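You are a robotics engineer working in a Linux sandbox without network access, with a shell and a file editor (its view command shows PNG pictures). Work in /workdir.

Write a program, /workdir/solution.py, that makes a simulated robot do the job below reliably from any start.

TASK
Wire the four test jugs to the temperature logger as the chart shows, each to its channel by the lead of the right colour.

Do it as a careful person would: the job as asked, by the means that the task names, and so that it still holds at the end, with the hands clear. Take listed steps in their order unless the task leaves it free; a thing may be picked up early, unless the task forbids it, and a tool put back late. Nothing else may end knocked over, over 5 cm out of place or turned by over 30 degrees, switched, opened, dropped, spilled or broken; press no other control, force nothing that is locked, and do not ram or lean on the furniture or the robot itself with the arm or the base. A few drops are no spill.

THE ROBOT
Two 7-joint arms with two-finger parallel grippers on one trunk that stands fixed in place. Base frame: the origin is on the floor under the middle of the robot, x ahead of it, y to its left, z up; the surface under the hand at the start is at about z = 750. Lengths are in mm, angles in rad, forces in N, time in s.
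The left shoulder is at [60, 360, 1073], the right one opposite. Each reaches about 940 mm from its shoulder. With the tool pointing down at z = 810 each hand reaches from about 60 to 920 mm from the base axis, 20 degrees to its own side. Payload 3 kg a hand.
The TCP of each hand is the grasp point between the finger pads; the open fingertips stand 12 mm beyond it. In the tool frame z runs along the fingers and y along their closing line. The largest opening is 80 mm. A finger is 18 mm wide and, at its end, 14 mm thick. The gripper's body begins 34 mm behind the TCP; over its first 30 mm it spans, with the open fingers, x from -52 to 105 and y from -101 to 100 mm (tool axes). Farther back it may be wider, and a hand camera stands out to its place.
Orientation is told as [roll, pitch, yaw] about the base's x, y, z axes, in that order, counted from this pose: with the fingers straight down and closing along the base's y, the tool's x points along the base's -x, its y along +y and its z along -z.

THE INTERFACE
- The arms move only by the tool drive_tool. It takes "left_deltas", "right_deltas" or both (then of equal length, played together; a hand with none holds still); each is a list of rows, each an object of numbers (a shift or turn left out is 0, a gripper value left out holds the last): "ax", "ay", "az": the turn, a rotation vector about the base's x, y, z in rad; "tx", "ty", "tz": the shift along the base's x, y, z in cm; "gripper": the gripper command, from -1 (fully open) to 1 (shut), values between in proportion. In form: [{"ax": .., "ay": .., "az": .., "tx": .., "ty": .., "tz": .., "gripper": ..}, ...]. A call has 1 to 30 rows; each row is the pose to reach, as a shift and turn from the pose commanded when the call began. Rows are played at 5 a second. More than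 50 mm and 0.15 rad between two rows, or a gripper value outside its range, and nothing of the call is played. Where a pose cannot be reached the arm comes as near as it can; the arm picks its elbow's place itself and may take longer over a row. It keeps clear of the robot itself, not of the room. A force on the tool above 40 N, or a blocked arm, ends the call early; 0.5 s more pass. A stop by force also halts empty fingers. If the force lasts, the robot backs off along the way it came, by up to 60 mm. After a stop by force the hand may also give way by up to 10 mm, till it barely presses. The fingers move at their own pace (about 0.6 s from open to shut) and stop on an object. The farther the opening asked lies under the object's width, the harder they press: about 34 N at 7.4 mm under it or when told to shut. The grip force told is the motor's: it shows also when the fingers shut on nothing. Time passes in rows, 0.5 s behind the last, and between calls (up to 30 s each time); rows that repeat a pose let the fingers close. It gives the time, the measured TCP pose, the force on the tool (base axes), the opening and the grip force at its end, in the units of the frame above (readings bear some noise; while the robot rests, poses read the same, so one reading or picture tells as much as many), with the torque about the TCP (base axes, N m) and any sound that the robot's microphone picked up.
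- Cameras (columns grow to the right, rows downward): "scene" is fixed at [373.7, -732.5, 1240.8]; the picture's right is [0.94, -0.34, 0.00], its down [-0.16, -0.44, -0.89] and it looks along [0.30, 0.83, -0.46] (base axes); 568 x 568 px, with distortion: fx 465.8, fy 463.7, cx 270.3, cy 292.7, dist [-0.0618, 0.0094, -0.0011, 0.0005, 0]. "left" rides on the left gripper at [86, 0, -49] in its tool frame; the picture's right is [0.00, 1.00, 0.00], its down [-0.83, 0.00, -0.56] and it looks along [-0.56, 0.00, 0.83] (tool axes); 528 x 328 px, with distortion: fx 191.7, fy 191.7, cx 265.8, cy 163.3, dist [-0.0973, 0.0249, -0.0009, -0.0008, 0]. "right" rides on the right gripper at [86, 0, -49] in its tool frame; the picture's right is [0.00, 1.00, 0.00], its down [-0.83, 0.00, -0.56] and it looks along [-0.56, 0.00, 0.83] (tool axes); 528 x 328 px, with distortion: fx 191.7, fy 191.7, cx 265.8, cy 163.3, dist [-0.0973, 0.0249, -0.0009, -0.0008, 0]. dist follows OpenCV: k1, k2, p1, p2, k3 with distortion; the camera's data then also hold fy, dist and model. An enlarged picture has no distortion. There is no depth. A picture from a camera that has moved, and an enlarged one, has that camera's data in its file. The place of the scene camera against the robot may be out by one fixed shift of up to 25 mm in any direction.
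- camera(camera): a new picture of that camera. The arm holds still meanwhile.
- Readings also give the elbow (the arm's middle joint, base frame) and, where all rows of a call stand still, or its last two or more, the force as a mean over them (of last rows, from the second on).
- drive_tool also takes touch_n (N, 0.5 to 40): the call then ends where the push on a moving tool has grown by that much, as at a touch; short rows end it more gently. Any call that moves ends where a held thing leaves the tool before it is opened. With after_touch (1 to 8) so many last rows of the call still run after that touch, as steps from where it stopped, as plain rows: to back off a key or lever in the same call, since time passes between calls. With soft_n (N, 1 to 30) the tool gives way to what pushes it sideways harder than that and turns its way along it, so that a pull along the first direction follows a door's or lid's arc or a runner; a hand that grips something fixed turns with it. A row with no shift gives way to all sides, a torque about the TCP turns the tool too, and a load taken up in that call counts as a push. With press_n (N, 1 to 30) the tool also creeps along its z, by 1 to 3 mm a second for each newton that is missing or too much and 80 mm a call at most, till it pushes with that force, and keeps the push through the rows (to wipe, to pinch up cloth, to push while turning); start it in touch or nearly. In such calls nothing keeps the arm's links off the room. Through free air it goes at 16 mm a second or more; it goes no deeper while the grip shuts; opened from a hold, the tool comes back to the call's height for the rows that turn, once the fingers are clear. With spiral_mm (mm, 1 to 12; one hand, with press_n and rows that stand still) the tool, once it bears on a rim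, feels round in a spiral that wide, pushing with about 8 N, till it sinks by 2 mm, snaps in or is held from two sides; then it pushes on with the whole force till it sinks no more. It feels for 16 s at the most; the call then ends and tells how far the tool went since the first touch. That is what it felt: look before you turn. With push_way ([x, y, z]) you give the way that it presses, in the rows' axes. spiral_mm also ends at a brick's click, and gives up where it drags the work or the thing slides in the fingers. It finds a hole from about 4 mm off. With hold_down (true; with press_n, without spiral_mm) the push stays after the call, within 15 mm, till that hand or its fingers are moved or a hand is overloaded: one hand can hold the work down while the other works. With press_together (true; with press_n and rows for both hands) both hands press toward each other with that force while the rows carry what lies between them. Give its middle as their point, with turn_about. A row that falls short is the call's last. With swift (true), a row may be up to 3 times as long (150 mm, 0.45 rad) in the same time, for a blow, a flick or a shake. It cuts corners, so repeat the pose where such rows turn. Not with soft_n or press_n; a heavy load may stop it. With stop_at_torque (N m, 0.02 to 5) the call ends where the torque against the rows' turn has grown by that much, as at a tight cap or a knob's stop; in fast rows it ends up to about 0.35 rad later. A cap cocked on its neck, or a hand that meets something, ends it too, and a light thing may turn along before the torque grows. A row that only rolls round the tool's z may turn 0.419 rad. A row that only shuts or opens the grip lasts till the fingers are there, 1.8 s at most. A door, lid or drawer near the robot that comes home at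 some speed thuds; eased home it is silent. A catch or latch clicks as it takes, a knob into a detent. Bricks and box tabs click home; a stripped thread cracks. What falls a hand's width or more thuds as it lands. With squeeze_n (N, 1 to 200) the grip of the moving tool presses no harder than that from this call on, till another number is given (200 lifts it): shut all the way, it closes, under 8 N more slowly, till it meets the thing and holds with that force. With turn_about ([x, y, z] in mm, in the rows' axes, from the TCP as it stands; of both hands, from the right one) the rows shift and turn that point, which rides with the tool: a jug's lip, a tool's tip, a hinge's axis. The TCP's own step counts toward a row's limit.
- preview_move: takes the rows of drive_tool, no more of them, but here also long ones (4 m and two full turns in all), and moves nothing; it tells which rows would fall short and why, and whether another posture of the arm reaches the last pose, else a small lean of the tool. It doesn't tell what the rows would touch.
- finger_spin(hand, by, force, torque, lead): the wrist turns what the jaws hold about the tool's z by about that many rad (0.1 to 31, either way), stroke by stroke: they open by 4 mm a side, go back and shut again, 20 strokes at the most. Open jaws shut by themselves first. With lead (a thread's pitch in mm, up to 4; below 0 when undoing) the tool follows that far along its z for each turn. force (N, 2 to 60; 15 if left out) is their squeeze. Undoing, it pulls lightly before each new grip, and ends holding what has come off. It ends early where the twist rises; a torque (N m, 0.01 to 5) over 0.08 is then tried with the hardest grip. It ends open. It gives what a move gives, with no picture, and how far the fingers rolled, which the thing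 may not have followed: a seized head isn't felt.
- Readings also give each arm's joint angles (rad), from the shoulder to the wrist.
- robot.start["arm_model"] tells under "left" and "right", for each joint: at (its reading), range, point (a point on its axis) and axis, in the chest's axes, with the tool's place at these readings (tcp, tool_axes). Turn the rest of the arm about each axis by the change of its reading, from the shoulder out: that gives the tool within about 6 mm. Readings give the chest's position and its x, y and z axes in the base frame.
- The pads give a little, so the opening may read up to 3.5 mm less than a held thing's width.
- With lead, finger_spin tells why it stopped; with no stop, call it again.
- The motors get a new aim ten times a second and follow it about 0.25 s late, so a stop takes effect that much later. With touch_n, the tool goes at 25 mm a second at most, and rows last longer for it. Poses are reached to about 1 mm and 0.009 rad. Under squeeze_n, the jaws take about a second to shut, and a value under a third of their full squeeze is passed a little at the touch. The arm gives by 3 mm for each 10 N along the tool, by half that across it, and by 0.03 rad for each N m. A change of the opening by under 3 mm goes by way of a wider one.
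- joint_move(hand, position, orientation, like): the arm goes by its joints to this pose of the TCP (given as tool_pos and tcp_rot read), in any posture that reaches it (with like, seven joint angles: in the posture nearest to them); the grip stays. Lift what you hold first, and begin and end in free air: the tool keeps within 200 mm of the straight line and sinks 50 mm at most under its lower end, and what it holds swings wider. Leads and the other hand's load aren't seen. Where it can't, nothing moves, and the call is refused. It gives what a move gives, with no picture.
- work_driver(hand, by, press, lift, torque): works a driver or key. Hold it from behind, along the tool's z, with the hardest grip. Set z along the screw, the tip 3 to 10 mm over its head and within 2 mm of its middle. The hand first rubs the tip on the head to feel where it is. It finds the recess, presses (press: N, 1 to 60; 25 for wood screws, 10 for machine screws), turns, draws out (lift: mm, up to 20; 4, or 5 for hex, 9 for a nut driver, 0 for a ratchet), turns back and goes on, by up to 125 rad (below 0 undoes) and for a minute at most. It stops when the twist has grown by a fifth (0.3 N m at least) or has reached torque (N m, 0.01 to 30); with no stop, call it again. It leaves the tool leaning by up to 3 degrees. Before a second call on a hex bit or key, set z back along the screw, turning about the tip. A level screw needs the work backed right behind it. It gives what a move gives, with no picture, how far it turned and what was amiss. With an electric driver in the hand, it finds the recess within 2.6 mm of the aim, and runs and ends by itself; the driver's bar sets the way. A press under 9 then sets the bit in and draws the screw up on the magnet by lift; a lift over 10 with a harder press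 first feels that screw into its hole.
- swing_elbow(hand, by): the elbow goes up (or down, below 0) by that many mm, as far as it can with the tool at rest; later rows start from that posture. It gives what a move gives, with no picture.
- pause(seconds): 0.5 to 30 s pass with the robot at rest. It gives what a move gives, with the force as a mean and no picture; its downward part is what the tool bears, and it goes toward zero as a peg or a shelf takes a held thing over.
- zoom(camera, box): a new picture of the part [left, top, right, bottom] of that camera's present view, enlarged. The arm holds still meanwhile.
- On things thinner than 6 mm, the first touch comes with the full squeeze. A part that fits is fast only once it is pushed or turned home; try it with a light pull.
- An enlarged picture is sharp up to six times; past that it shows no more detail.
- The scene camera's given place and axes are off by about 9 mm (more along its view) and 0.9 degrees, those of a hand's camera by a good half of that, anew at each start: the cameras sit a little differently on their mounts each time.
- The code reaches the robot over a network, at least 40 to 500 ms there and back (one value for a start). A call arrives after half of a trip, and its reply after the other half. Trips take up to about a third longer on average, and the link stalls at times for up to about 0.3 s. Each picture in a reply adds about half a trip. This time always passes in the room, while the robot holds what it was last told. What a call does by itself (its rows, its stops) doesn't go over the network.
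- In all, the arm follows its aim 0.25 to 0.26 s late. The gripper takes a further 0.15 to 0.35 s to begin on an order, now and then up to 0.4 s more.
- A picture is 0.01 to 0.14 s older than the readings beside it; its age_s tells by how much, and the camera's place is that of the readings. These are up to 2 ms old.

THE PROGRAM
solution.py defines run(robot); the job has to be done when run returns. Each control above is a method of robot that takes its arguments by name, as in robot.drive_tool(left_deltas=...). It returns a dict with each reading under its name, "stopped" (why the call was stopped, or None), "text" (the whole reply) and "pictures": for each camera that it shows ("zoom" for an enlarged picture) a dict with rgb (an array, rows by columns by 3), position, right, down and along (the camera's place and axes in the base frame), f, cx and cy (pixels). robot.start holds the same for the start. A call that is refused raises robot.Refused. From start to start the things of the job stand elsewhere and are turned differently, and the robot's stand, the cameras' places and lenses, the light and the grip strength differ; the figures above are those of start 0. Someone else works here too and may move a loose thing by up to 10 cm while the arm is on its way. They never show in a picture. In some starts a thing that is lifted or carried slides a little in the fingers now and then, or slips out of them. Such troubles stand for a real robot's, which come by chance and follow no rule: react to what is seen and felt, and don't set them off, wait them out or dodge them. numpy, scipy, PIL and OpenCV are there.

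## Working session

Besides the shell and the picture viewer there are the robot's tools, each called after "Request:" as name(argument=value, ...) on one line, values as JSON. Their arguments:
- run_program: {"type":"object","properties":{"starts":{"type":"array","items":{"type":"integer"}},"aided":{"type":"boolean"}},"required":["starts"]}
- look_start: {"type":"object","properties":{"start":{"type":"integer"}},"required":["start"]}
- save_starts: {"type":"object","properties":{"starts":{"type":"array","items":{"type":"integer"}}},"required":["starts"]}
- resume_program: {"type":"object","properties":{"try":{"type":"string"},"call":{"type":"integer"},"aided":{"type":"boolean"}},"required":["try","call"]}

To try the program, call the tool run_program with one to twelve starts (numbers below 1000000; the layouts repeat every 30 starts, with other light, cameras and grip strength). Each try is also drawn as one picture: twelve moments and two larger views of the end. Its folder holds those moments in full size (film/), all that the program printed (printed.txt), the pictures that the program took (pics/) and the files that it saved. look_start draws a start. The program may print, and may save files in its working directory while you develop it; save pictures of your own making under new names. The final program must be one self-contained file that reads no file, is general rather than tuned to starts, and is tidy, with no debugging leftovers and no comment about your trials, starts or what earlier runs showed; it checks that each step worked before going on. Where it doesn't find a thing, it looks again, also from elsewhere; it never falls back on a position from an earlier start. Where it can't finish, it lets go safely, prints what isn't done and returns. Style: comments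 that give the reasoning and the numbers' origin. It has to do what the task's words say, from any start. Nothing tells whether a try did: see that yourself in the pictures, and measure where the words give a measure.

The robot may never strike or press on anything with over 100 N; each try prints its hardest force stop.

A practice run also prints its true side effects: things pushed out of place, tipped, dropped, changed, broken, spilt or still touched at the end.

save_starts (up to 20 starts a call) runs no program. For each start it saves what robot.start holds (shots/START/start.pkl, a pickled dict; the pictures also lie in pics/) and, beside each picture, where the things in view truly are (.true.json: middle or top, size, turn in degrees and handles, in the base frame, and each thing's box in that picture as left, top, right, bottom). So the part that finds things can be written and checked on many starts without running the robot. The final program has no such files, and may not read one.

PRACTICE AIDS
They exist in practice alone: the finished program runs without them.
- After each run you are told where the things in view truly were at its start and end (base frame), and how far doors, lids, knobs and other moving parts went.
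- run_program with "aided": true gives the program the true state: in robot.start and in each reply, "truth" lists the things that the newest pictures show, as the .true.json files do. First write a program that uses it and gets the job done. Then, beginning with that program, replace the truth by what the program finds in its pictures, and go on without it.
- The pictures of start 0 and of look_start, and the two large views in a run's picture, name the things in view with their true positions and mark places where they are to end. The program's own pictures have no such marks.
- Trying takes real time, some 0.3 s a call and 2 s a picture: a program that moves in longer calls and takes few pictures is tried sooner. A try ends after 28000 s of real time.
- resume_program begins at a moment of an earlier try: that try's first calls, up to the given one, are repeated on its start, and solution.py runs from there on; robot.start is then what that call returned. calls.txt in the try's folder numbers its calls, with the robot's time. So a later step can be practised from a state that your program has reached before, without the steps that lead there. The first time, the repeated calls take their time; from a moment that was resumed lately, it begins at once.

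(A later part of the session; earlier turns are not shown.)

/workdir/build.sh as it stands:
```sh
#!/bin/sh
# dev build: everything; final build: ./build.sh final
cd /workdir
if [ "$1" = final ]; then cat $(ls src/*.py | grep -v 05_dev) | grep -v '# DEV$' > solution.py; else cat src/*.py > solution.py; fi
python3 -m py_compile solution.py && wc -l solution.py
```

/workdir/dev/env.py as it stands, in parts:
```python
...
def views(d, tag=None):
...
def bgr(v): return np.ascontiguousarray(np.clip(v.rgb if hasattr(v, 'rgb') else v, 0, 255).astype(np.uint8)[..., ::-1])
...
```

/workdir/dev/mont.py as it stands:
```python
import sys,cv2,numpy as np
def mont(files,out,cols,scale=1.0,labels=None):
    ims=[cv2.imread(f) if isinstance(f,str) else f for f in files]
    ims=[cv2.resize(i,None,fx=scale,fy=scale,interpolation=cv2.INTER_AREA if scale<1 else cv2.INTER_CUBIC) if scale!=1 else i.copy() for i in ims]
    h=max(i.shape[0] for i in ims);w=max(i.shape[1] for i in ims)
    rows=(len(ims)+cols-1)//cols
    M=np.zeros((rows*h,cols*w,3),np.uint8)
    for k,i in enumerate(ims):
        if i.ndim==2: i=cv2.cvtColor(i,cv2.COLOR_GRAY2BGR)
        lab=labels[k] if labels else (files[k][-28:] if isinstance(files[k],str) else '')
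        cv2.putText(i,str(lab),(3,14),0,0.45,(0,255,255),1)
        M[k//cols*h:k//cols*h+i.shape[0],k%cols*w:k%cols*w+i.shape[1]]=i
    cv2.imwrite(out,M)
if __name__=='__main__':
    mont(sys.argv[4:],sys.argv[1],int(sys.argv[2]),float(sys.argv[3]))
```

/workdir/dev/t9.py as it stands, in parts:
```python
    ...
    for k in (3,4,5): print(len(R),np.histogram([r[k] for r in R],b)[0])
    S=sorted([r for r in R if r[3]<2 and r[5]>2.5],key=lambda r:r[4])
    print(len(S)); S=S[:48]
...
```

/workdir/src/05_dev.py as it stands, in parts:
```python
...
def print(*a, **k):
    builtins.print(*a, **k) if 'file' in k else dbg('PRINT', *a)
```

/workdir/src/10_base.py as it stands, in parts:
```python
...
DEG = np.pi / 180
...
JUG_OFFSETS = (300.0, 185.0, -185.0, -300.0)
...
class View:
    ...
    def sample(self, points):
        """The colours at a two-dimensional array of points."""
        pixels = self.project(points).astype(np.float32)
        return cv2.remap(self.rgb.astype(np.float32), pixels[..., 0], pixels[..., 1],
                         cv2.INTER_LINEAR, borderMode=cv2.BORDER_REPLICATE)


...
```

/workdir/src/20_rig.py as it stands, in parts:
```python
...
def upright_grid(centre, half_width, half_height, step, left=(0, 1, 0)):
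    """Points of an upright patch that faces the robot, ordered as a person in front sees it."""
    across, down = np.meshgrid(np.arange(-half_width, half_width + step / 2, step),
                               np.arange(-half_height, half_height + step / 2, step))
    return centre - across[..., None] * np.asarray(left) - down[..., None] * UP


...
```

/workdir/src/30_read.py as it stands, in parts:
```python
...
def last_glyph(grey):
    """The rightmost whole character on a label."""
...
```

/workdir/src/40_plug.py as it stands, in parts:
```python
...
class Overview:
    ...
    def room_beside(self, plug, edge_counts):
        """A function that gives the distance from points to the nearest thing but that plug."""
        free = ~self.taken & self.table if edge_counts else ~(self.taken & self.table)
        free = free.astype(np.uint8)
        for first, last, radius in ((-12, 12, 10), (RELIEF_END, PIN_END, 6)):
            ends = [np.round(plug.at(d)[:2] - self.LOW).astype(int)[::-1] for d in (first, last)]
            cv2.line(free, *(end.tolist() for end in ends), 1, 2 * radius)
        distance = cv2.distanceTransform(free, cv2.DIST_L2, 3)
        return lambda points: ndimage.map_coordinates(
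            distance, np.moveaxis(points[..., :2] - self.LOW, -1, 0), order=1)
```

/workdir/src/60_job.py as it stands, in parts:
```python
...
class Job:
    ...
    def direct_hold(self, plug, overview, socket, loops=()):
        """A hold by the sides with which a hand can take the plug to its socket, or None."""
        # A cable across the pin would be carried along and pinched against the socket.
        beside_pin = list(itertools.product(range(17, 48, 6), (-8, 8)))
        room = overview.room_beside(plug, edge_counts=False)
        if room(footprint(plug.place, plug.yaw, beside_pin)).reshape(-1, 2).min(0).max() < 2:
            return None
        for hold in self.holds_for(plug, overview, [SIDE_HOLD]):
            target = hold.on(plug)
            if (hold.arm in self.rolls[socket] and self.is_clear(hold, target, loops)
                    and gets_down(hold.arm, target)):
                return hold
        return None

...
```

View /workdir/v/a.png

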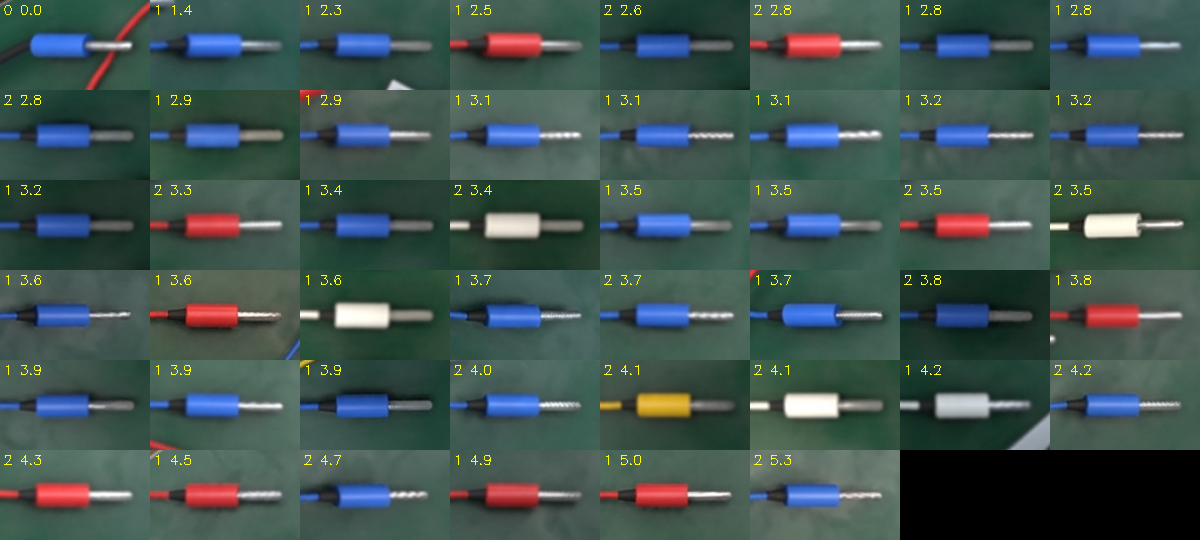

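```bash
cd /workdir && sed -i 's/((-12, 12, 10), (RELIEF_END/((-14, 16, 10), (RELIEF_END/' src/40_plug.py && sed -i 's/itertools.product(range(17, 48, 6), (-8, 8))/itertools.product(range(23, 48, 6), (-8, 8))/' src/60_job.py && sed -i 's/if r\[3\]<2 and r\[5\]>2.5/if r[4]<6/' dev/t9.py && OMP_NUM_THREADS=1 OPENBLAS_NUM_THREADS=1 timeout 560 python3 dev/t9.py
```

```text
568 [  1   1   1   0   2   8 555]
568 [  1   1   1   0   1   8 556]
568 [114  14  18   9  14  33 366]
4
```

View /workdir/v/a.png

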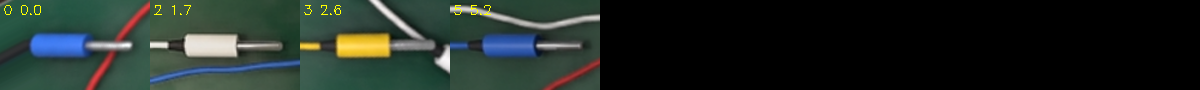

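```bash
cd /workdir && ./build.sh && grep -c SABOT solution.py
```

```text
1465 solution.py
0
```

Request:
run_program(starts=[30,31,32,33,34,36,37,40,42,44,52,55], aided=true)

```text
start 30: the program ran to its end; ended at 699 s after 487 calls; force stops 0; side effects: none; picture: runs/019_start30/film.png
truly, at the start (base frame, mm): yellow lead middle [616.0, 52.0, 753.0]; yellow plug middle [651.0, 327.0, 757.0], turned 173.0 degrees; yellow plug middle [579.0, -222.0, 757.0], turned 172.0 degrees; white lead middle [682.0, 16.0, 753.0]; white plug middle [689.0, 293.0, 757.0], turned -175.0 degrees; white plug middle [675.0, -261.0, 757.0], turned 176.0 degrees; red lead middle [506.0, -26.0, 753.0]; red plug middle [500.0, 251.0, 757.0], turned -178.0 degrees; red plug middle [510.0, -302.0, 757.0], turned -180.0 degrees; blue lead middle [575.0, -42.0, 753.0]; blue plug middle [600.0, 234.0, 757.0], turned 175.0 degrees; blue plug middle [548.0, -317.0, 757.0], turned 174.0 degrees
truly, at the end (base frame, mm): yellow lead middle [632.0, 123.0, 831.0]; yellow plug middle [737.0, 250.0, 967.0], turned 92.0 degrees; yellow plug middle [737.0, -25.0, 793.0], turned -95.0 degrees; white lead middle [611.0, 77.0, 831.0]; white plug middle [737.0, 135.0, 967.0], turned 90.0 degrees; white plug middle [737.0, 25.0, 793.0], turned 99.0 degrees; red lead middle [615.0, -210.0, 829.0]; red plug middle [737.0, -125.0, 793.0], turned -92.0 degrees; red plug middle [737.0, -235.0, 967.0], turned -94.0 degrees; blue lead middle [619.0, -224.0, 843.0]; blue plug middle [737.0, -75.0, 793.0], turned 93.0 degrees; blue plug middle [737.0, -350.0, 967.0], turned -95.0 degrees; large steel spring middle [605.0, -620.0, 766.0], turned -90.0 degrees;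 white pump bellows middle [595.0, -700.0, 770.0], turned -90.0 degrees; marker pen middle [975.0, -490.0, 759.0], turned -70.0 degrees

start 31: the program ran to its end; ended at 675 s after 466 calls; force stops 0; side effects: none; picture: runs/019_start31/film.png
truly, at the start (base frame, mm): yellow lead middle [502.0, -121.0, 753.0]; yellow plug middle [518.0, 155.0, 757.0], turned 177.0 degrees; yellow plug middle [484.0, -398.0, 757.0], turned 176.0 degrees; white lead middle [618.0, 109.0, 753.0]; white plug middle [604.0, 385.0, 757.0], turned -171.0 degrees; white plug middle [631.0, -168.0, 757.0], turned -179.0 degrees; red lead middle [483.0, -20.0, 753.0]; red plug middle [463.0, 257.0, 757.0], turned -175.0 degrees; red plug middle [505.0, -296.0, 757.0], turned -172.0 degrees; blue lead middle [562.0, 33.0, 753.0]; blue plug middle [558.0, 310.0, 757.0], turned -179.0 degrees; blue plug middle [564.0, -244.0, 757.0], turned 180.0 degrees
truly, at the end (base frame, mm): yellow lead middle [579.0, 139.0, 855.0]; yellow plug middle [687.0, 300.0, 967.0], turned 94.0 degrees; yellow plug middle [687.0, 25.0, 793.0], turned 94.0 degrees; white lead middle [591.0, 101.0, 828.0]; white plug middle [687.0, 185.0, 967.0], turned -91.0 degrees; white plug middle [687.0, 75.0, 793.0], turned 92.0 degrees; red lead middle [571.0, -87.0, 845.0]; red plug middle [687.0, -75.0, 793.0], turned 90.0 degrees; red plug middle [687.0, -185.0, 967.0], turned -92.0 degrees; blue lead middle [577.0, -167.0, 836.0]; blue plug middle [687.0, -25.0, 793.0], turned 92.0 degrees; blue plug middle [687.0, -300.0, 967.0], turned -90.0 degrees; large steel spring middle [555.0, -570.0, 766.0], turned -90.0 degrees; white pump bellows middle [545.0, -650.0, 770.0],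 turned -90.0 degrees; marker pen middle [925.0, -440.0, 759.0], turned -70.0 degrees

start 32: the program ran to its end; ended at 156 s after 123 calls; force stops 0; side effects: none; picture: runs/019_start32/film.png
truly, at the start (base frame, mm): yellow lead middle [566.0, -69.0, 753.0]; yellow plug middle [568.0, 208.0, 757.0], turned -180.0 degrees; yellow plug middle [563.0, -346.0, 757.0], turned 179.0 degrees; white lead middle [651.0, 18.0, 753.0]; white plug middle [654.0, 295.0, 757.0], turned -175.0 degrees; white plug middle [647.0, -259.0, 757.0], turned 177.0 degrees; red lead middle [536.0, 66.0, 753.0]; red plug middle [552.0, 343.0, 757.0], turned 177.0 degrees; red plug middle [518.0, -210.0, 757.0], turned 176.0 degrees; blue lead middle [604.0, 32.0, 753.0]; blue plug middle [598.0, 309.0, 757.0], turned -178.0 degrees; blue plug middle [607.0, -245.0, 757.0], turned -180.0 degrees
truly, at the end (base frame, mm): yellow lead middle [566.0, -69.0, 753.0]; yellow plug middle [568.0, 208.0, 757.0], turned -180.0 degrees; yellow plug middle [563.0, -346.0, 757.0], turned 179.0 degrees; white lead middle [651.0, 18.0, 753.0]; white plug middle [654.0, 295.0, 757.0], turned -175.0 degrees; white plug middle [647.0, -259.0, 757.0], turned 177.0 degrees; red lead middle [536.0, 66.0, 753.0]; red plug middle [552.0, 343.0, 757.0], turned 177.0 degrees; red plug middle [518.0, -210.0, 757.0], turned 176.0 degrees; blue lead middle [604.0, 32.0, 753.0]; blue plug middle [598.0, 309.0, 757.0], turned -178.0 degrees; blue plug middle [607.0, -245.0, 757.0], turned -180.0 degrees; large steel spring middle [605.0, -570.0, 766.0], turned -90.0 degrees; white pump bellows middle [595.0, -650.0, 770.0], turned -90.0 degrees

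start 33: the program ran to its end; ended at 1058 s after 631 calls; force stops 1, the hardest at 53 N; side effects: none; picture: runs/019_start33/film.png
truly, at the start (base frame, mm): yellow lead middle [575.0, -143.0, 753.0]; yellow plug middle [580.0, 133.0, 757.0], turned 180.0 degrees; yellow plug middle [568.0, -420.0, 757.0], turned 178.0 degrees; white lead middle [559.0, 22.0, 753.0]; white plug middle [555.0, 299.0, 757.0], turned -173.0 degrees; white plug middle [563.0, -255.0, 757.0], turned 179.0 degrees; red lead middle [410.0, -101.0, 753.0]; red plug middle [404.0, 176.0, 757.0], turned -178.0 degrees; red plug middle [414.0, -377.0, 757.0], turned -180.0 degrees; blue lead middle [521.0, 0.0, 753.0]; blue plug middle [514.0, 277.0, 757.0], turned -178.0 degrees; blue plug middle [525.0, -276.0, 757.0], turned -180.0 degrees; large steel spring middle [505.0, -620.0, 766.0], turned -90.0 degrees
truly, at the end (base frame, mm): yellow lead middle [536.0, 136.0, 827.0]; yellow plug middle [637.0, 250.0, 967.0], turned 93.0 degrees; yellow plug middle [637.0, -25.0, 793.0], turned -91.0 degrees; white lead middle [592.0, 153.0, 843.0]; white plug middle [637.0, 135.0, 967.0], turned -90.0 degrees; white plug middle [637.0, 25.0, 793.0], turned 91.0 degrees; red lead middle [516.0, -212.0, 828.0]; red plug middle [637.0, -125.0, 793.0], turned 91.0 degrees; red plug middle [637.0, -235.0, 967.0], turned -93.0 degrees; blue lead middle [521.0, -227.0, 839.0]; blue plug middle [637.0, -75.0, 793.0], turned 96.0 degrees; blue plug middle [637.0, -350.0, 967.0], turned -97.0 degrees; large steel spring middle [505.0, -620.0, 766.0], turned -90.0 degrees; white pump bellows middle [495.0, -700.0, 770.0], turned -90.0 degrees; marker pen middle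 [875.0, -490.0, 759.0], turned -70.0 degrees

start 34: the program ran to its end; ended at 632 s after 452 calls; force stops 0; side effects: none; picture: runs/019_start34/film.png
truly, at the start (base frame, mm): yellow lead middle [607.0, -148.0, 753.0]; yellow plug middle [560.0, 125.0, 757.0], turned -170.0 degrees; yellow plug middle [652.0, -422.0, 757.0], turned -171.0 degrees; white lead middle [678.0, 54.0, 753.0]; white plug middle [687.0, 331.0, 757.0], turned -176.0 degrees; white plug middle [669.0, -223.0, 757.0], turned 176.0 degrees; red lead middle [516.0, -106.0, 753.0]; red plug middle [519.0, 171.0, 757.0], turned 180.0 degrees; red plug middle [511.0, -383.0, 757.0], turned 178.0 degrees; blue lead middle [575.0, 32.0, 754.0]; blue plug middle [578.0, 304.0, 757.0], turned -174.0 degrees; blue plug middle [470.0, -212.0, 757.0], turned 139.0 degrees
truly, at the end (base frame, mm): yellow lead middle [629.0, 129.0, 832.0]; yellow plug middle [737.0, 250.0, 967.0], turned 155.0 degrees; yellow plug middle [737.0, -25.0, 793.0], turned 95.0 degrees; white lead middle [611.0, 77.0, 831.0]; white plug middle [737.0, 135.0, 967.0], turned 90.0 degrees; white plug middle [737.0, 25.0, 793.0], turned 92.0 degrees; red lead middle [615.0, -210.0, 829.0]; red plug middle [737.0, -125.0, 793.0], turned -97.0 degrees; red plug middle [737.0, -235.0, 967.0], turned -93.0 degrees; blue lead middle [619.0, -225.0, 843.0]; blue plug middle [737.0, -75.0, 793.0], turned 92.0 degrees; blue plug middle [737.0, -350.0, 967.0], turned -96.0 degrees; large steel spring middle [605.0, -620.0, 766.0], turned -90.0 degrees; white pump bellows middle [595.0, -700.0, 770.0], turned -90.0 degrees

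start 36: the program ran to its end; ended at 1110 s after 637 calls; force stops 2, the hardest at 42 N; side effects: none; picture: runs/019_start36/film.png
truly, at the start (base frame, mm): yellow lead middle [479.0, 89.0, 753.0]; yellow plug middle [480.0, 366.0, 757.0], turned -180.0 degrees; yellow plug middle [476.0, -188.0, 757.0], turned 179.0 degrees; white lead middle [539.0, -64.0, 753.0]; white plug middle [410.0, 166.0, 758.0], turned 64.0 degrees; white plug middle [563.0, -334.0, 758.0], turned 47.0 degrees; red lead middle [434.0, 105.0, 753.0]; red plug middle [442.0, 382.0, 758.0], turned -8.0 degrees; red plug middle [426.0, -171.0, 758.0], turned 11.0 degrees; blue lead middle [597.0, 60.0, 753.0]; blue plug middle [591.0, 336.0, 757.0], turned 2.0 degrees; blue plug middle [581.0, -214.0, 757.0], turned -12.0 degrees
truly, at the end (base frame, mm): yellow lead middle [517.0, 223.0, 847.0]; yellow plug middle [637.0, 350.0, 967.0], turned 94.0 degrees; yellow plug middle [637.0, 75.0, 793.0], turned -103.0 degrees; white lead middle [518.0, 170.0, 831.0]; white plug middle [637.0, 235.0, 967.0], turned 90.0 degrees; white plug middle [637.0, 125.0, 793.0], turned -99.0 degrees; red lead middle [521.0, -123.0, 832.0]; red plug middle [637.0, -25.0, 793.0], turned 92.0 degrees; red plug middle [637.0, -135.0, 967.0], turned -90.0 degrees; blue lead middle [550.0, -106.0, 836.0]; blue plug middle [637.0, 25.0, 793.0], turned -92.0 degrees; blue plug middle [637.0, -250.0, 967.0], turned 90.0 degrees; large steel spring middle [512.0, -526.0, 766.0], turned -85.0 degrees; white pump bellows middle [495.0, -600.0, 770.0], turned -90.0 degrees; marker pen middle [875.0, -390.0, 759.0], turned -70.0 degrees

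start 37: the program ran to its end; ended at 1125 s after 596 calls; force stops 0; side effects: none; picture: runs/019_start37/film.png
truly, at the start (base frame, mm): yellow lead middle [622.0, -99.0, 755.0]; yellow plug middle [491.0, 132.0, 757.0], turned -130.0 degrees; yellow plug middle [668.0, -370.0, 757.0], turned -173.0 degrees; white lead middle [644.0, -103.0, 753.0]; white plug middle [667.0, 173.0, 757.0], turned -10.0 degrees; white plug middle [621.0, -378.0, 757.0], turned 12.0 degrees; red lead middle [554.0, 99.0, 754.0]; red plug middle [588.0, 373.0, 757.0], turned 177.0 degrees; red plug middle [513.0, -173.0, 757.0], turned 171.0 degrees; blue lead middle [556.0, 1.0, 757.0]; blue plug middle [537.0, 275.0, 757.0], turned -170.0 degrees; blue plug middle [578.0, -271.0, 757.0], turned -161.0 degrees
truly, at the end (base frame, mm): yellow lead middle [639.0, 129.0, 856.0]; yellow plug middle [737.0, 300.0, 967.0], turned 91.0 degrees; yellow plug middle [737.0, 25.0, 793.0], turned -90.0 degrees; white lead middle [634.0, 88.0, 835.0]; white plug middle [737.0, 185.0, 967.0], turned 90.0 degrees; white plug middle [737.0, 75.0, 793.0], turned -91.0 degrees; red lead middle [628.0, -98.0, 834.0]; red plug middle [737.0, -75.0, 793.0], turned -90.0 degrees; red plug middle [737.0, -185.0, 967.0], turned 92.0 degrees; blue lead middle [617.0, -166.0, 847.0]; blue plug middle [737.0, -25.0, 793.0], turned 92.0 degrees; blue plug middle [737.0, -300.0, 967.0], turned -91.0 degrees; large steel spring middle [605.0, -570.0, 766.0], turned -90.0 degrees; white pump bellows middle [595.0, -650.0, 770.0], turned -90.0 degrees; marker pen middle [975.0, -440.0, 759.0], turned -70.0 degrees

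start 40: the program ran to its end; ended at 827 s after 480 calls; force stops 0; side effects: none; picture: runs/019_start40/film.png
truly, at the start (base frame, mm): yellow lead middle [567.0, 66.0, 753.0]; yellow plug middle [570.0, 342.0, 757.0], turned 171.0 degrees; yellow plug middle [568.0, -209.0, 757.0], turned 179.0 degrees; white lead middle [681.0, 27.0, 753.0]; white plug middle [687.0, 304.0, 757.0], turned -3.0 degrees; white plug middle [675.0, -250.0, 757.0], turned -1.0 degrees; red lead middle [561.0, 185.0, 754.0]; red plug middle [624.0, 452.0, 757.0], turned 172.0 degrees; red plug middle [530.0, -83.0, 757.0], turned -170.0 degrees; blue lead middle [636.0, 66.0, 754.0]; blue plug middle [707.0, 331.0, 758.0], turned 23.0 degrees; blue plug middle [616.0, -208.0, 757.0], turned 1.0 degrees
truly, at the end (base frame, mm): yellow lead middle [635.0, 180.0, 858.0]; yellow plug middle [737.0, 350.0, 967.0], turned 91.0 degrees; yellow plug middle [737.0, 75.0, 793.0], turned -95.0 degrees; white lead middle [663.0, 146.0, 828.0]; white plug middle [737.0, 235.0, 967.0], turned -90.0 degrees; white plug middle [737.0, 125.0, 793.0], turned 92.0 degrees; red lead middle [613.0, -34.0, 859.0]; red plug middle [737.0, -25.0, 793.0], turned 91.0 degrees; red plug middle [737.0, -135.0, 967.0], turned -93.0 degrees; blue lead middle [629.0, -117.0, 836.0]; blue plug middle [737.0, 25.0, 793.0], turned -93.0 degrees; blue plug middle [737.0, -250.0, 967.0], turned -90.0 degrees; large steel spring middle [605.0, -520.0, 766.0], turned -90.0 degrees; white pump bellows middle [595.0, -600.0, 770.0], turned -90.0 degrees; marker pen middle [975.0, -390.0, 759.0], turned -70.0 degrees

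start 42: the program ran to its end; ended at 824 s after 460 calls; force stops 0; side effects: none; picture: runs/019_start42/film.png
truly, at the start (base frame, mm): yellow lead middle [501.0, 121.0, 754.0]; yellow plug middle [509.0, 395.0, 757.0], turned -179.0 degrees; yellow plug middle [515.0, -154.0, 757.0], turned -174.0 degrees; white lead middle [624.0, 75.0, 753.0]; white plug middle [635.0, 352.0, 757.0], turned -176.0 degrees; white plug middle [614.0, -201.0, 757.0], turned 176.0 degrees; red lead middle [515.0, -17.0, 755.0]; red plug middle [489.0, 258.0, 757.0], turned 179.0 degrees; red plug middle [543.0, -292.0, 757.0], turned -177.0 degrees; blue lead middle [578.0, 153.0, 753.0]; blue plug middle [589.0, 430.0, 757.0], turned 178.0 degrees; blue plug middle [565.0, -124.0, 757.0], turned 177.0 degrees; large steel spring middle [555.0, -470.0, 766.0], turned -90.0 degrees
truly, at the end (base frame, mm): yellow lead middle [580.0, 237.0, 855.0]; yellow plug middle [687.0, 400.0, 967.0], turned 91.0 degrees; yellow plug middle [687.0, 125.0, 793.0], turned -91.0 degrees; white lead middle [582.0, 211.0, 829.0]; white plug middle [687.0, 285.0, 967.0], turned -91.0 degrees; white plug middle [687.0, 175.0, 793.0], turned -92.0 degrees; red lead middle [567.0, 17.0, 855.0]; red plug middle [687.0, 25.0, 793.0], turned 90.0 degrees; red plug middle [687.0, -85.0, 967.0], turned -90.0 degrees; blue lead middle [575.0, -78.0, 836.0]; blue plug middle [687.0, 75.0, 793.0], turned 97.0 degrees; blue plug middle [687.0, -200.0, 967.0], turned -108.0 degrees; large steel spring middle [555.0, -470.0, 766.0], turned -90.0 degrees; white pump bellows middle [545.0, -550.0, 770.0], turned -90.0 degrees; marker pen middle [925.0, -340.0, 759.0], turned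 -70.0 degrees

start 44: the program ran to its end; ended at 716 s after 471 calls; force stops 0; side effects: none; picture: runs/019_start44/film.png
truly, at the start (base frame, mm): yellow lead middle [603.0, -101.0, 753.0]; yellow plug middle [588.0, 167.0, 757.0], turned 167.0 degrees; yellow plug middle [653.0, -370.0, 757.0], turned -174.0 degrees; white lead middle [661.0, 42.0, 753.0]; white plug middle [660.0, 319.0, 757.0], turned -174.0 degrees; white plug middle [660.0, -235.0, 757.0], turned 178.0 degrees; red lead middle [510.0, -103.0, 753.0]; red plug middle [508.0, 174.0, 757.0], turned -179.0 degrees; red plug middle [511.0, -380.0, 757.0], turned 180.0 degrees; blue lead middle [584.0, 22.0, 754.0]; blue plug middle [602.0, 297.0, 757.0], turned -178.0 degrees; blue plug middle [600.0, -244.0, 757.0], turned -157.0 degrees
truly, at the end (base frame, mm): yellow lead middle [629.0, 178.0, 833.0]; yellow plug middle [737.0, 300.0, 967.0], turned 100.0 degrees; yellow plug middle [737.0, 25.0, 793.0], turned -115.0 degrees; white lead middle [642.0, 97.0, 830.0]; white plug middle [737.0, 185.0, 967.0], turned -90.0 degrees; white plug middle [737.0, 75.0, 793.0], turned 90.0 degrees; red lead middle [615.0, -161.0, 829.0]; red plug middle [737.0, -75.0, 793.0], turned 90.0 degrees; red plug middle [737.0, -185.0, 967.0], turned -91.0 degrees; blue lead middle [620.0, -174.0, 842.0]; blue plug middle [737.0, -25.0, 793.0], turned -91.0 degrees; blue plug middle [737.0, -300.0, 967.0], turned -95.0 degrees; large steel spring middle [605.0, -570.0, 766.0], turned -90.0 degrees; white pump bellows middle [595.0, -650.0, 770.0], turned -90.0 degrees; marker pen middle [975.0, -440.0, 759.0], turned -70.0 degrees

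start 52: the program ran to its end; ended at 683 s after 463 calls; force stops 0; side effects: none; picture: runs/019_start52/film.png
truly, at the start (base frame, mm): yellow lead middle [520.0, 10.0, 753.0]; yellow plug middle [527.0, 287.0, 757.0], turned 179.0 degrees; yellow plug middle [512.0, -266.0, 757.0], turned 178.0 degrees; white lead middle [631.0, -61.0, 753.0]; white plug middle [630.0, 216.0, 757.0], turned -174.0 degrees; white plug middle [631.0, -338.0, 757.0], turned 178.0 degrees; red lead middle [470.0, 26.0, 753.0]; red plug middle [462.0, 303.0, 757.0], turned -178.0 degrees; red plug middle [477.0, -251.0, 757.0], turned -179.0 degrees; blue lead middle [584.0, 89.0, 753.0]; blue plug middle [588.0, 366.0, 757.0], turned 180.0 degrees; blue plug middle [578.0, -188.0, 757.0], turned 178.0 degrees
truly, at the end (base frame, mm): yellow lead middle [570.0, 172.0, 843.0]; yellow plug middle [687.0, 300.0, 967.0], turned 90.0 degrees; yellow plug middle [687.0, 25.0, 793.0], turned 90.0 degrees; white lead middle [577.0, 125.0, 829.0]; white plug middle [687.0, 185.0, 967.0], turned -91.0 degrees; white plug middle [687.0, 75.0, 793.0], turned -91.0 degrees; red lead middle [557.0, -157.0, 835.0]; red plug middle [687.0, -75.0, 793.0], turned 89.0 degrees; red plug middle [687.0, -185.0, 967.0], turned -92.0 degrees; blue lead middle [577.0, -178.0, 834.0]; blue plug middle [687.0, -25.0, 793.0], turned 94.0 degrees; blue plug middle [687.0, -300.0, 967.0], turned -89.0 degrees; large steel spring middle [555.0, -570.0, 766.0], turned -90.0 degrees; white pump bellows middle [545.0, -650.0, 770.0], turned -90.0 degrees; marker pen middle [925.0, -440.0, 759.0], turned -70.0 degrees

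start 55: the program ran to its end; ended at 598 s after 410 calls; force stops 0; side effects: none; picture: runs/019_start55/film.png
truly, at the start (base frame, mm): yellow lead middle [566.0, -41.0, 753.0]; yellow plug middle [557.0, 235.0, 757.0], turned -178.0 degrees; yellow plug middle [573.0, -318.0, 757.0], turned -179.0 degrees; white lead middle [665.0, -56.0, 753.0]; white plug middle [678.0, 220.0, 757.0], turned -177.0 degrees; white plug middle [650.0, -333.0, 757.0], turned 175.0 degrees; red lead middle [526.0, 58.0, 753.0]; red plug middle [528.0, 335.0, 757.0], turned -180.0 degrees; red plug middle [523.0, -219.0, 757.0], turned 179.0 degrees; blue lead middle [654.0, 39.0, 753.0]; blue plug middle [669.0, 315.0, 757.0], turned 177.0 degrees; blue plug middle [637.0, -238.0, 757.0], turned 176.0 degrees
truly, at the end (base frame, mm): yellow lead middle [621.0, 176.0, 840.0]; yellow plug middle [737.0, 300.0, 967.0], turned 128.0 degrees; yellow plug middle [737.0, 25.0, 793.0], turned 98.0 degrees; white lead middle [650.0, 97.0, 827.0]; white plug middle [737.0, 185.0, 967.0], turned -91.0 degrees; white plug middle [737.0, 75.0, 793.0], turned 91.0 degrees; red lead middle [617.0, -161.0, 828.0]; red plug middle [737.0, -75.0, 793.0], turned 92.0 degrees; red plug middle [737.0, -185.0, 967.0], turned -91.0 degrees; blue lead middle [621.0, -166.0, 842.0]; blue plug middle [737.0, -25.0, 793.0], turned 91.0 degrees; blue plug middle [737.0, -300.0, 967.0], turned -90.0 degrees; large steel spring middle [605.0, -570.0, 766.0], turned -90.0 degrees; white pump bellows middle [595.0, -650.0, 770.0], turned -90.0 degrees; marker pen middle [975.0, -440.0, 759.0], turned -70.0 degrees
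```

```bash
cd /workdir && python3 dev/sum.py 019; cat runs/019_start32/log.txt | cut -c1-220; grep -h survey runs/019*/log.txt | cut -c1-70
```

```text
30:  Crn Cr Drs Dr 1re 1rs+ 2rpe 2rs+ 3le 3le 3ls+ 4le 4ls+ Ble Bl Aln Al Bl Al Bls+ Cr Drs Dr Cr Dr Crs+ Drs+ Als+ | el 412 
31:  Als Al Crs Cr 1re[!106 stopped in row 4 (right hand): the hel] 1re 1rs+ 3ls+ 2re 2rs+ 4ln 4ls+ Bln Bl Als Al Bl Al Bls+ Cr Drn Dr Cr Dr Crs+ Drs+ Als+ | el 381 
32: [!123 a label shows no character] | el 370 
33:  Crs Cr Drs Dr 2rn 2rs+ 1re 1rs@+ 3ln 3ls+ 4ls+ Bln Bl AlT+ Als Al Ble BlNe Bls Bls BlNs Bls Ble[!441 stopped in row 4 (left hand): the forc] BlNn Bl Al Bls+ Cr Dr Cr Dr Crs+ Als+ Drs+ | el 445 HARD 441
34:  Aln Al Crs Cr Dre Dr 1re 1rs@+ 2rs+ 3ln 3ls+ 4le 4ls+ Ble Bl Al Bl Al Bls+ Cr Drs Dr Cr Dr Crs+ Als+ Drs+ | el 385 
36:  Ble Bl Crs Cr 3le 3ls[!134 stopped in row 3 (left hand): the forc] 3lNe 3le 3ls+ 1rpe 1rs+ 2rs+ 4le 4ls+ Cr Dre Dr Cre Cre Crs Cr Dre DrNe DrNe Dr CrT+ Crn Crs@+ Bl Al Bl Al Bls+ Als+ Drs+ | el 403 HARD 133 134
37:  Ale Al Ble Bl Crn Cr 1re 1rs+ 2re 2rs@+ 3le 3ln 3ls@+ 4le 4lNs 4le 4le 4ls+ Bl Als Al Bl Al Bls+ Crs Cr Dre DrNn Dr Cr Dr Crs+ Als+ Drs+ | el 390 
40:  Crs Cr 1re 1rs+ 3le 3ls@+ 4le 4ls+ 2rs+ Ble Bl Als Als Al Bl Al Bls+ Crs Cr Drs Dr Cr Dr Crs+ Als+ Drs+ | el 345 
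42:  Dre Dr 1re 1rs+ 3le 3ls+ 4le 4ls+ 2re 2rs+ Ble Bl Als Al Bl Al Bls+ Crn Cr Dr Cr Dr Crs+ Als+ Drs+ | el 359 
44:  Ale Al Drs Dr 1re[!102 stopped in row 2 (right hand): the hel] 1re 1rs+ 2r? 2r60e 2rs+ 3le[!203 stopped in row 3 (left hand): the held] 3lNe 3le 3ls+ 4le 4ls+ Bl Al Bl Al Bls+ Cr Drs Dr Cr Dr Crs+ Drs+ Als+ | el 363 
52:  Cre Cr Dre Dr 1re 1rs+ 3le 3ls+ 2rn 2rNs 2rn 2rs+ 4ls+ Ble Bl Als Al Bl Al Bls+ Cr Dr Cr Dr Crs+ Als+ Drs@+ | el 383 
55:  Ale Al Crs Cr 1re 1rs+ 3le 3ls+ 2rs+ 4le 4ls+ Ble Bl Al Bl Al Bls+ Cr Drs Dr Cr Dr Crs+ Als+ Drs+ | el 371 
[43 49s] survey [12 12 12 10  1  4  3  4] 0.19206489232059876 [[5.9, -6.2, 16.5], [5.8, 1.4, -4.6]] [[-0.18, -0.1, 0.16], [0.56, -0.43, -0.24]]
[86 101s] survey [25 25 25 21  2  8  7  8] 0.2635016031682597 [[5.9, -6.4, 16.8], [5.6, 1.2, -4.8]] [[-0.14, -0.12, 0.16], [0.64, -0.41, -0.23]]
[98 123s] read again: a label shows no character
[110 139s] read again: a label shows no character
[123 156s] read again: a label shows no character
[123 156s] PRINT Not done: no lead is plugged in, because a label shows no character.
[123 156s] TROUBLE x x a label shows no character
[47 47s] survey [13 13 13 13  3  4  4  4] 0.4338608603953403 [[3.0, 4.
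[45 47s] survey [13 13 13 13  4  4  4  3] 0.2626706976608322 [[-3.1, -
[43 49s] survey [12 12 12 10  1  4  3  4] 0.19206489232059876 [[5.9, -
[86 101s] survey [25 25 25 21  2  8  7  8] 0.2635016031682597 [[5.9, -
[51 63s] survey [13 13 13 13  4  4  4  4] 0.24583829594375733 [[-5.6, 
[44 43s] survey [11 12 11 12  4  4  4  4] 0.2573691690800554 [[-1.1, -
[51 65s] survey [13 13 13 13  4  4  4  4] 0.2522913190171723 [[-3.0, 3
[43 63s] survey [13 13 13 13  4  4  4  3] 0.266777826300064 [[2.2, 1.3
[47 62s] survey [13 13 13 13  4  4  4  4] 0.16971861911328917 [[3.5, 2
[48 72s] survey [13 13 13 13  4  4  4  4] 0.1518802055214295 [[0.6, 2.
[43 47s] survey [12 13 13 13  4  4  3  4] 0.23762591987824416 [[-1.1, 
[47 52s] survey [13 13 13 13  3  4  4  3] 0.22304905579902926 [[-0.1, 
[44 48s] survey [13 13 13 13  3  4  4  4] 0.2383588492106193 [[0.6, 1.
```

```bash
cd /workdir && python3 - <<'E'
import sys; sys.path.insert(0,'dev')
from env import *
from builtins import print
V=views('019_start32','read_wiring')
ims=[];P=[]
for i,v in enumerate(V):
    ims.append(bgr(v))
    k=i%4
    if k<2: C=[(np.array([-12,j,38.]),17,18) for j in JUG_OFFSETS[2*k:2*k+2]]
    elif k==2: C=[(np.array([0,y,61.]),22,9) for y in (75,25,-25,-75)]
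    else: continue
    for c,w,h in C:
        p=v.sample(upright_grid(c,w,h,.3)); 
        try: last_glyph(p.mean(2)); ok=1
        except Trouble: ok=0
        im=np.zeros((125,150,3),np.uint8); q=bgr(p); im[:q.shape[0],:q.shape[1]]=q; P.append((im,ok))
print(V[0].d['origin'],V[0].d['yaw']/DEG,V[0].d['loc'].get('sockets'))
mont(ims[:4],'v/a.png',2,1.0); mont([p[0] for p in P],'v/b.png',8,1.0,[str(p[1]) for p in P])
E
```

```text
[745.1   -0.11 750.28] -2.1808600475845124 [[  -2.84   74.82   43.09]
 [  -0.97   24.98   43.05]
 [   0.96  -24.9    42.97]
 [   2.86  -74.9    42.89]
 [  19.84  292.18  203.09]
 [  -6.79  184.69  216.79]
 [   5.82 -184.59  217.45]
 [  10.02 -299.36  217.44]]
```

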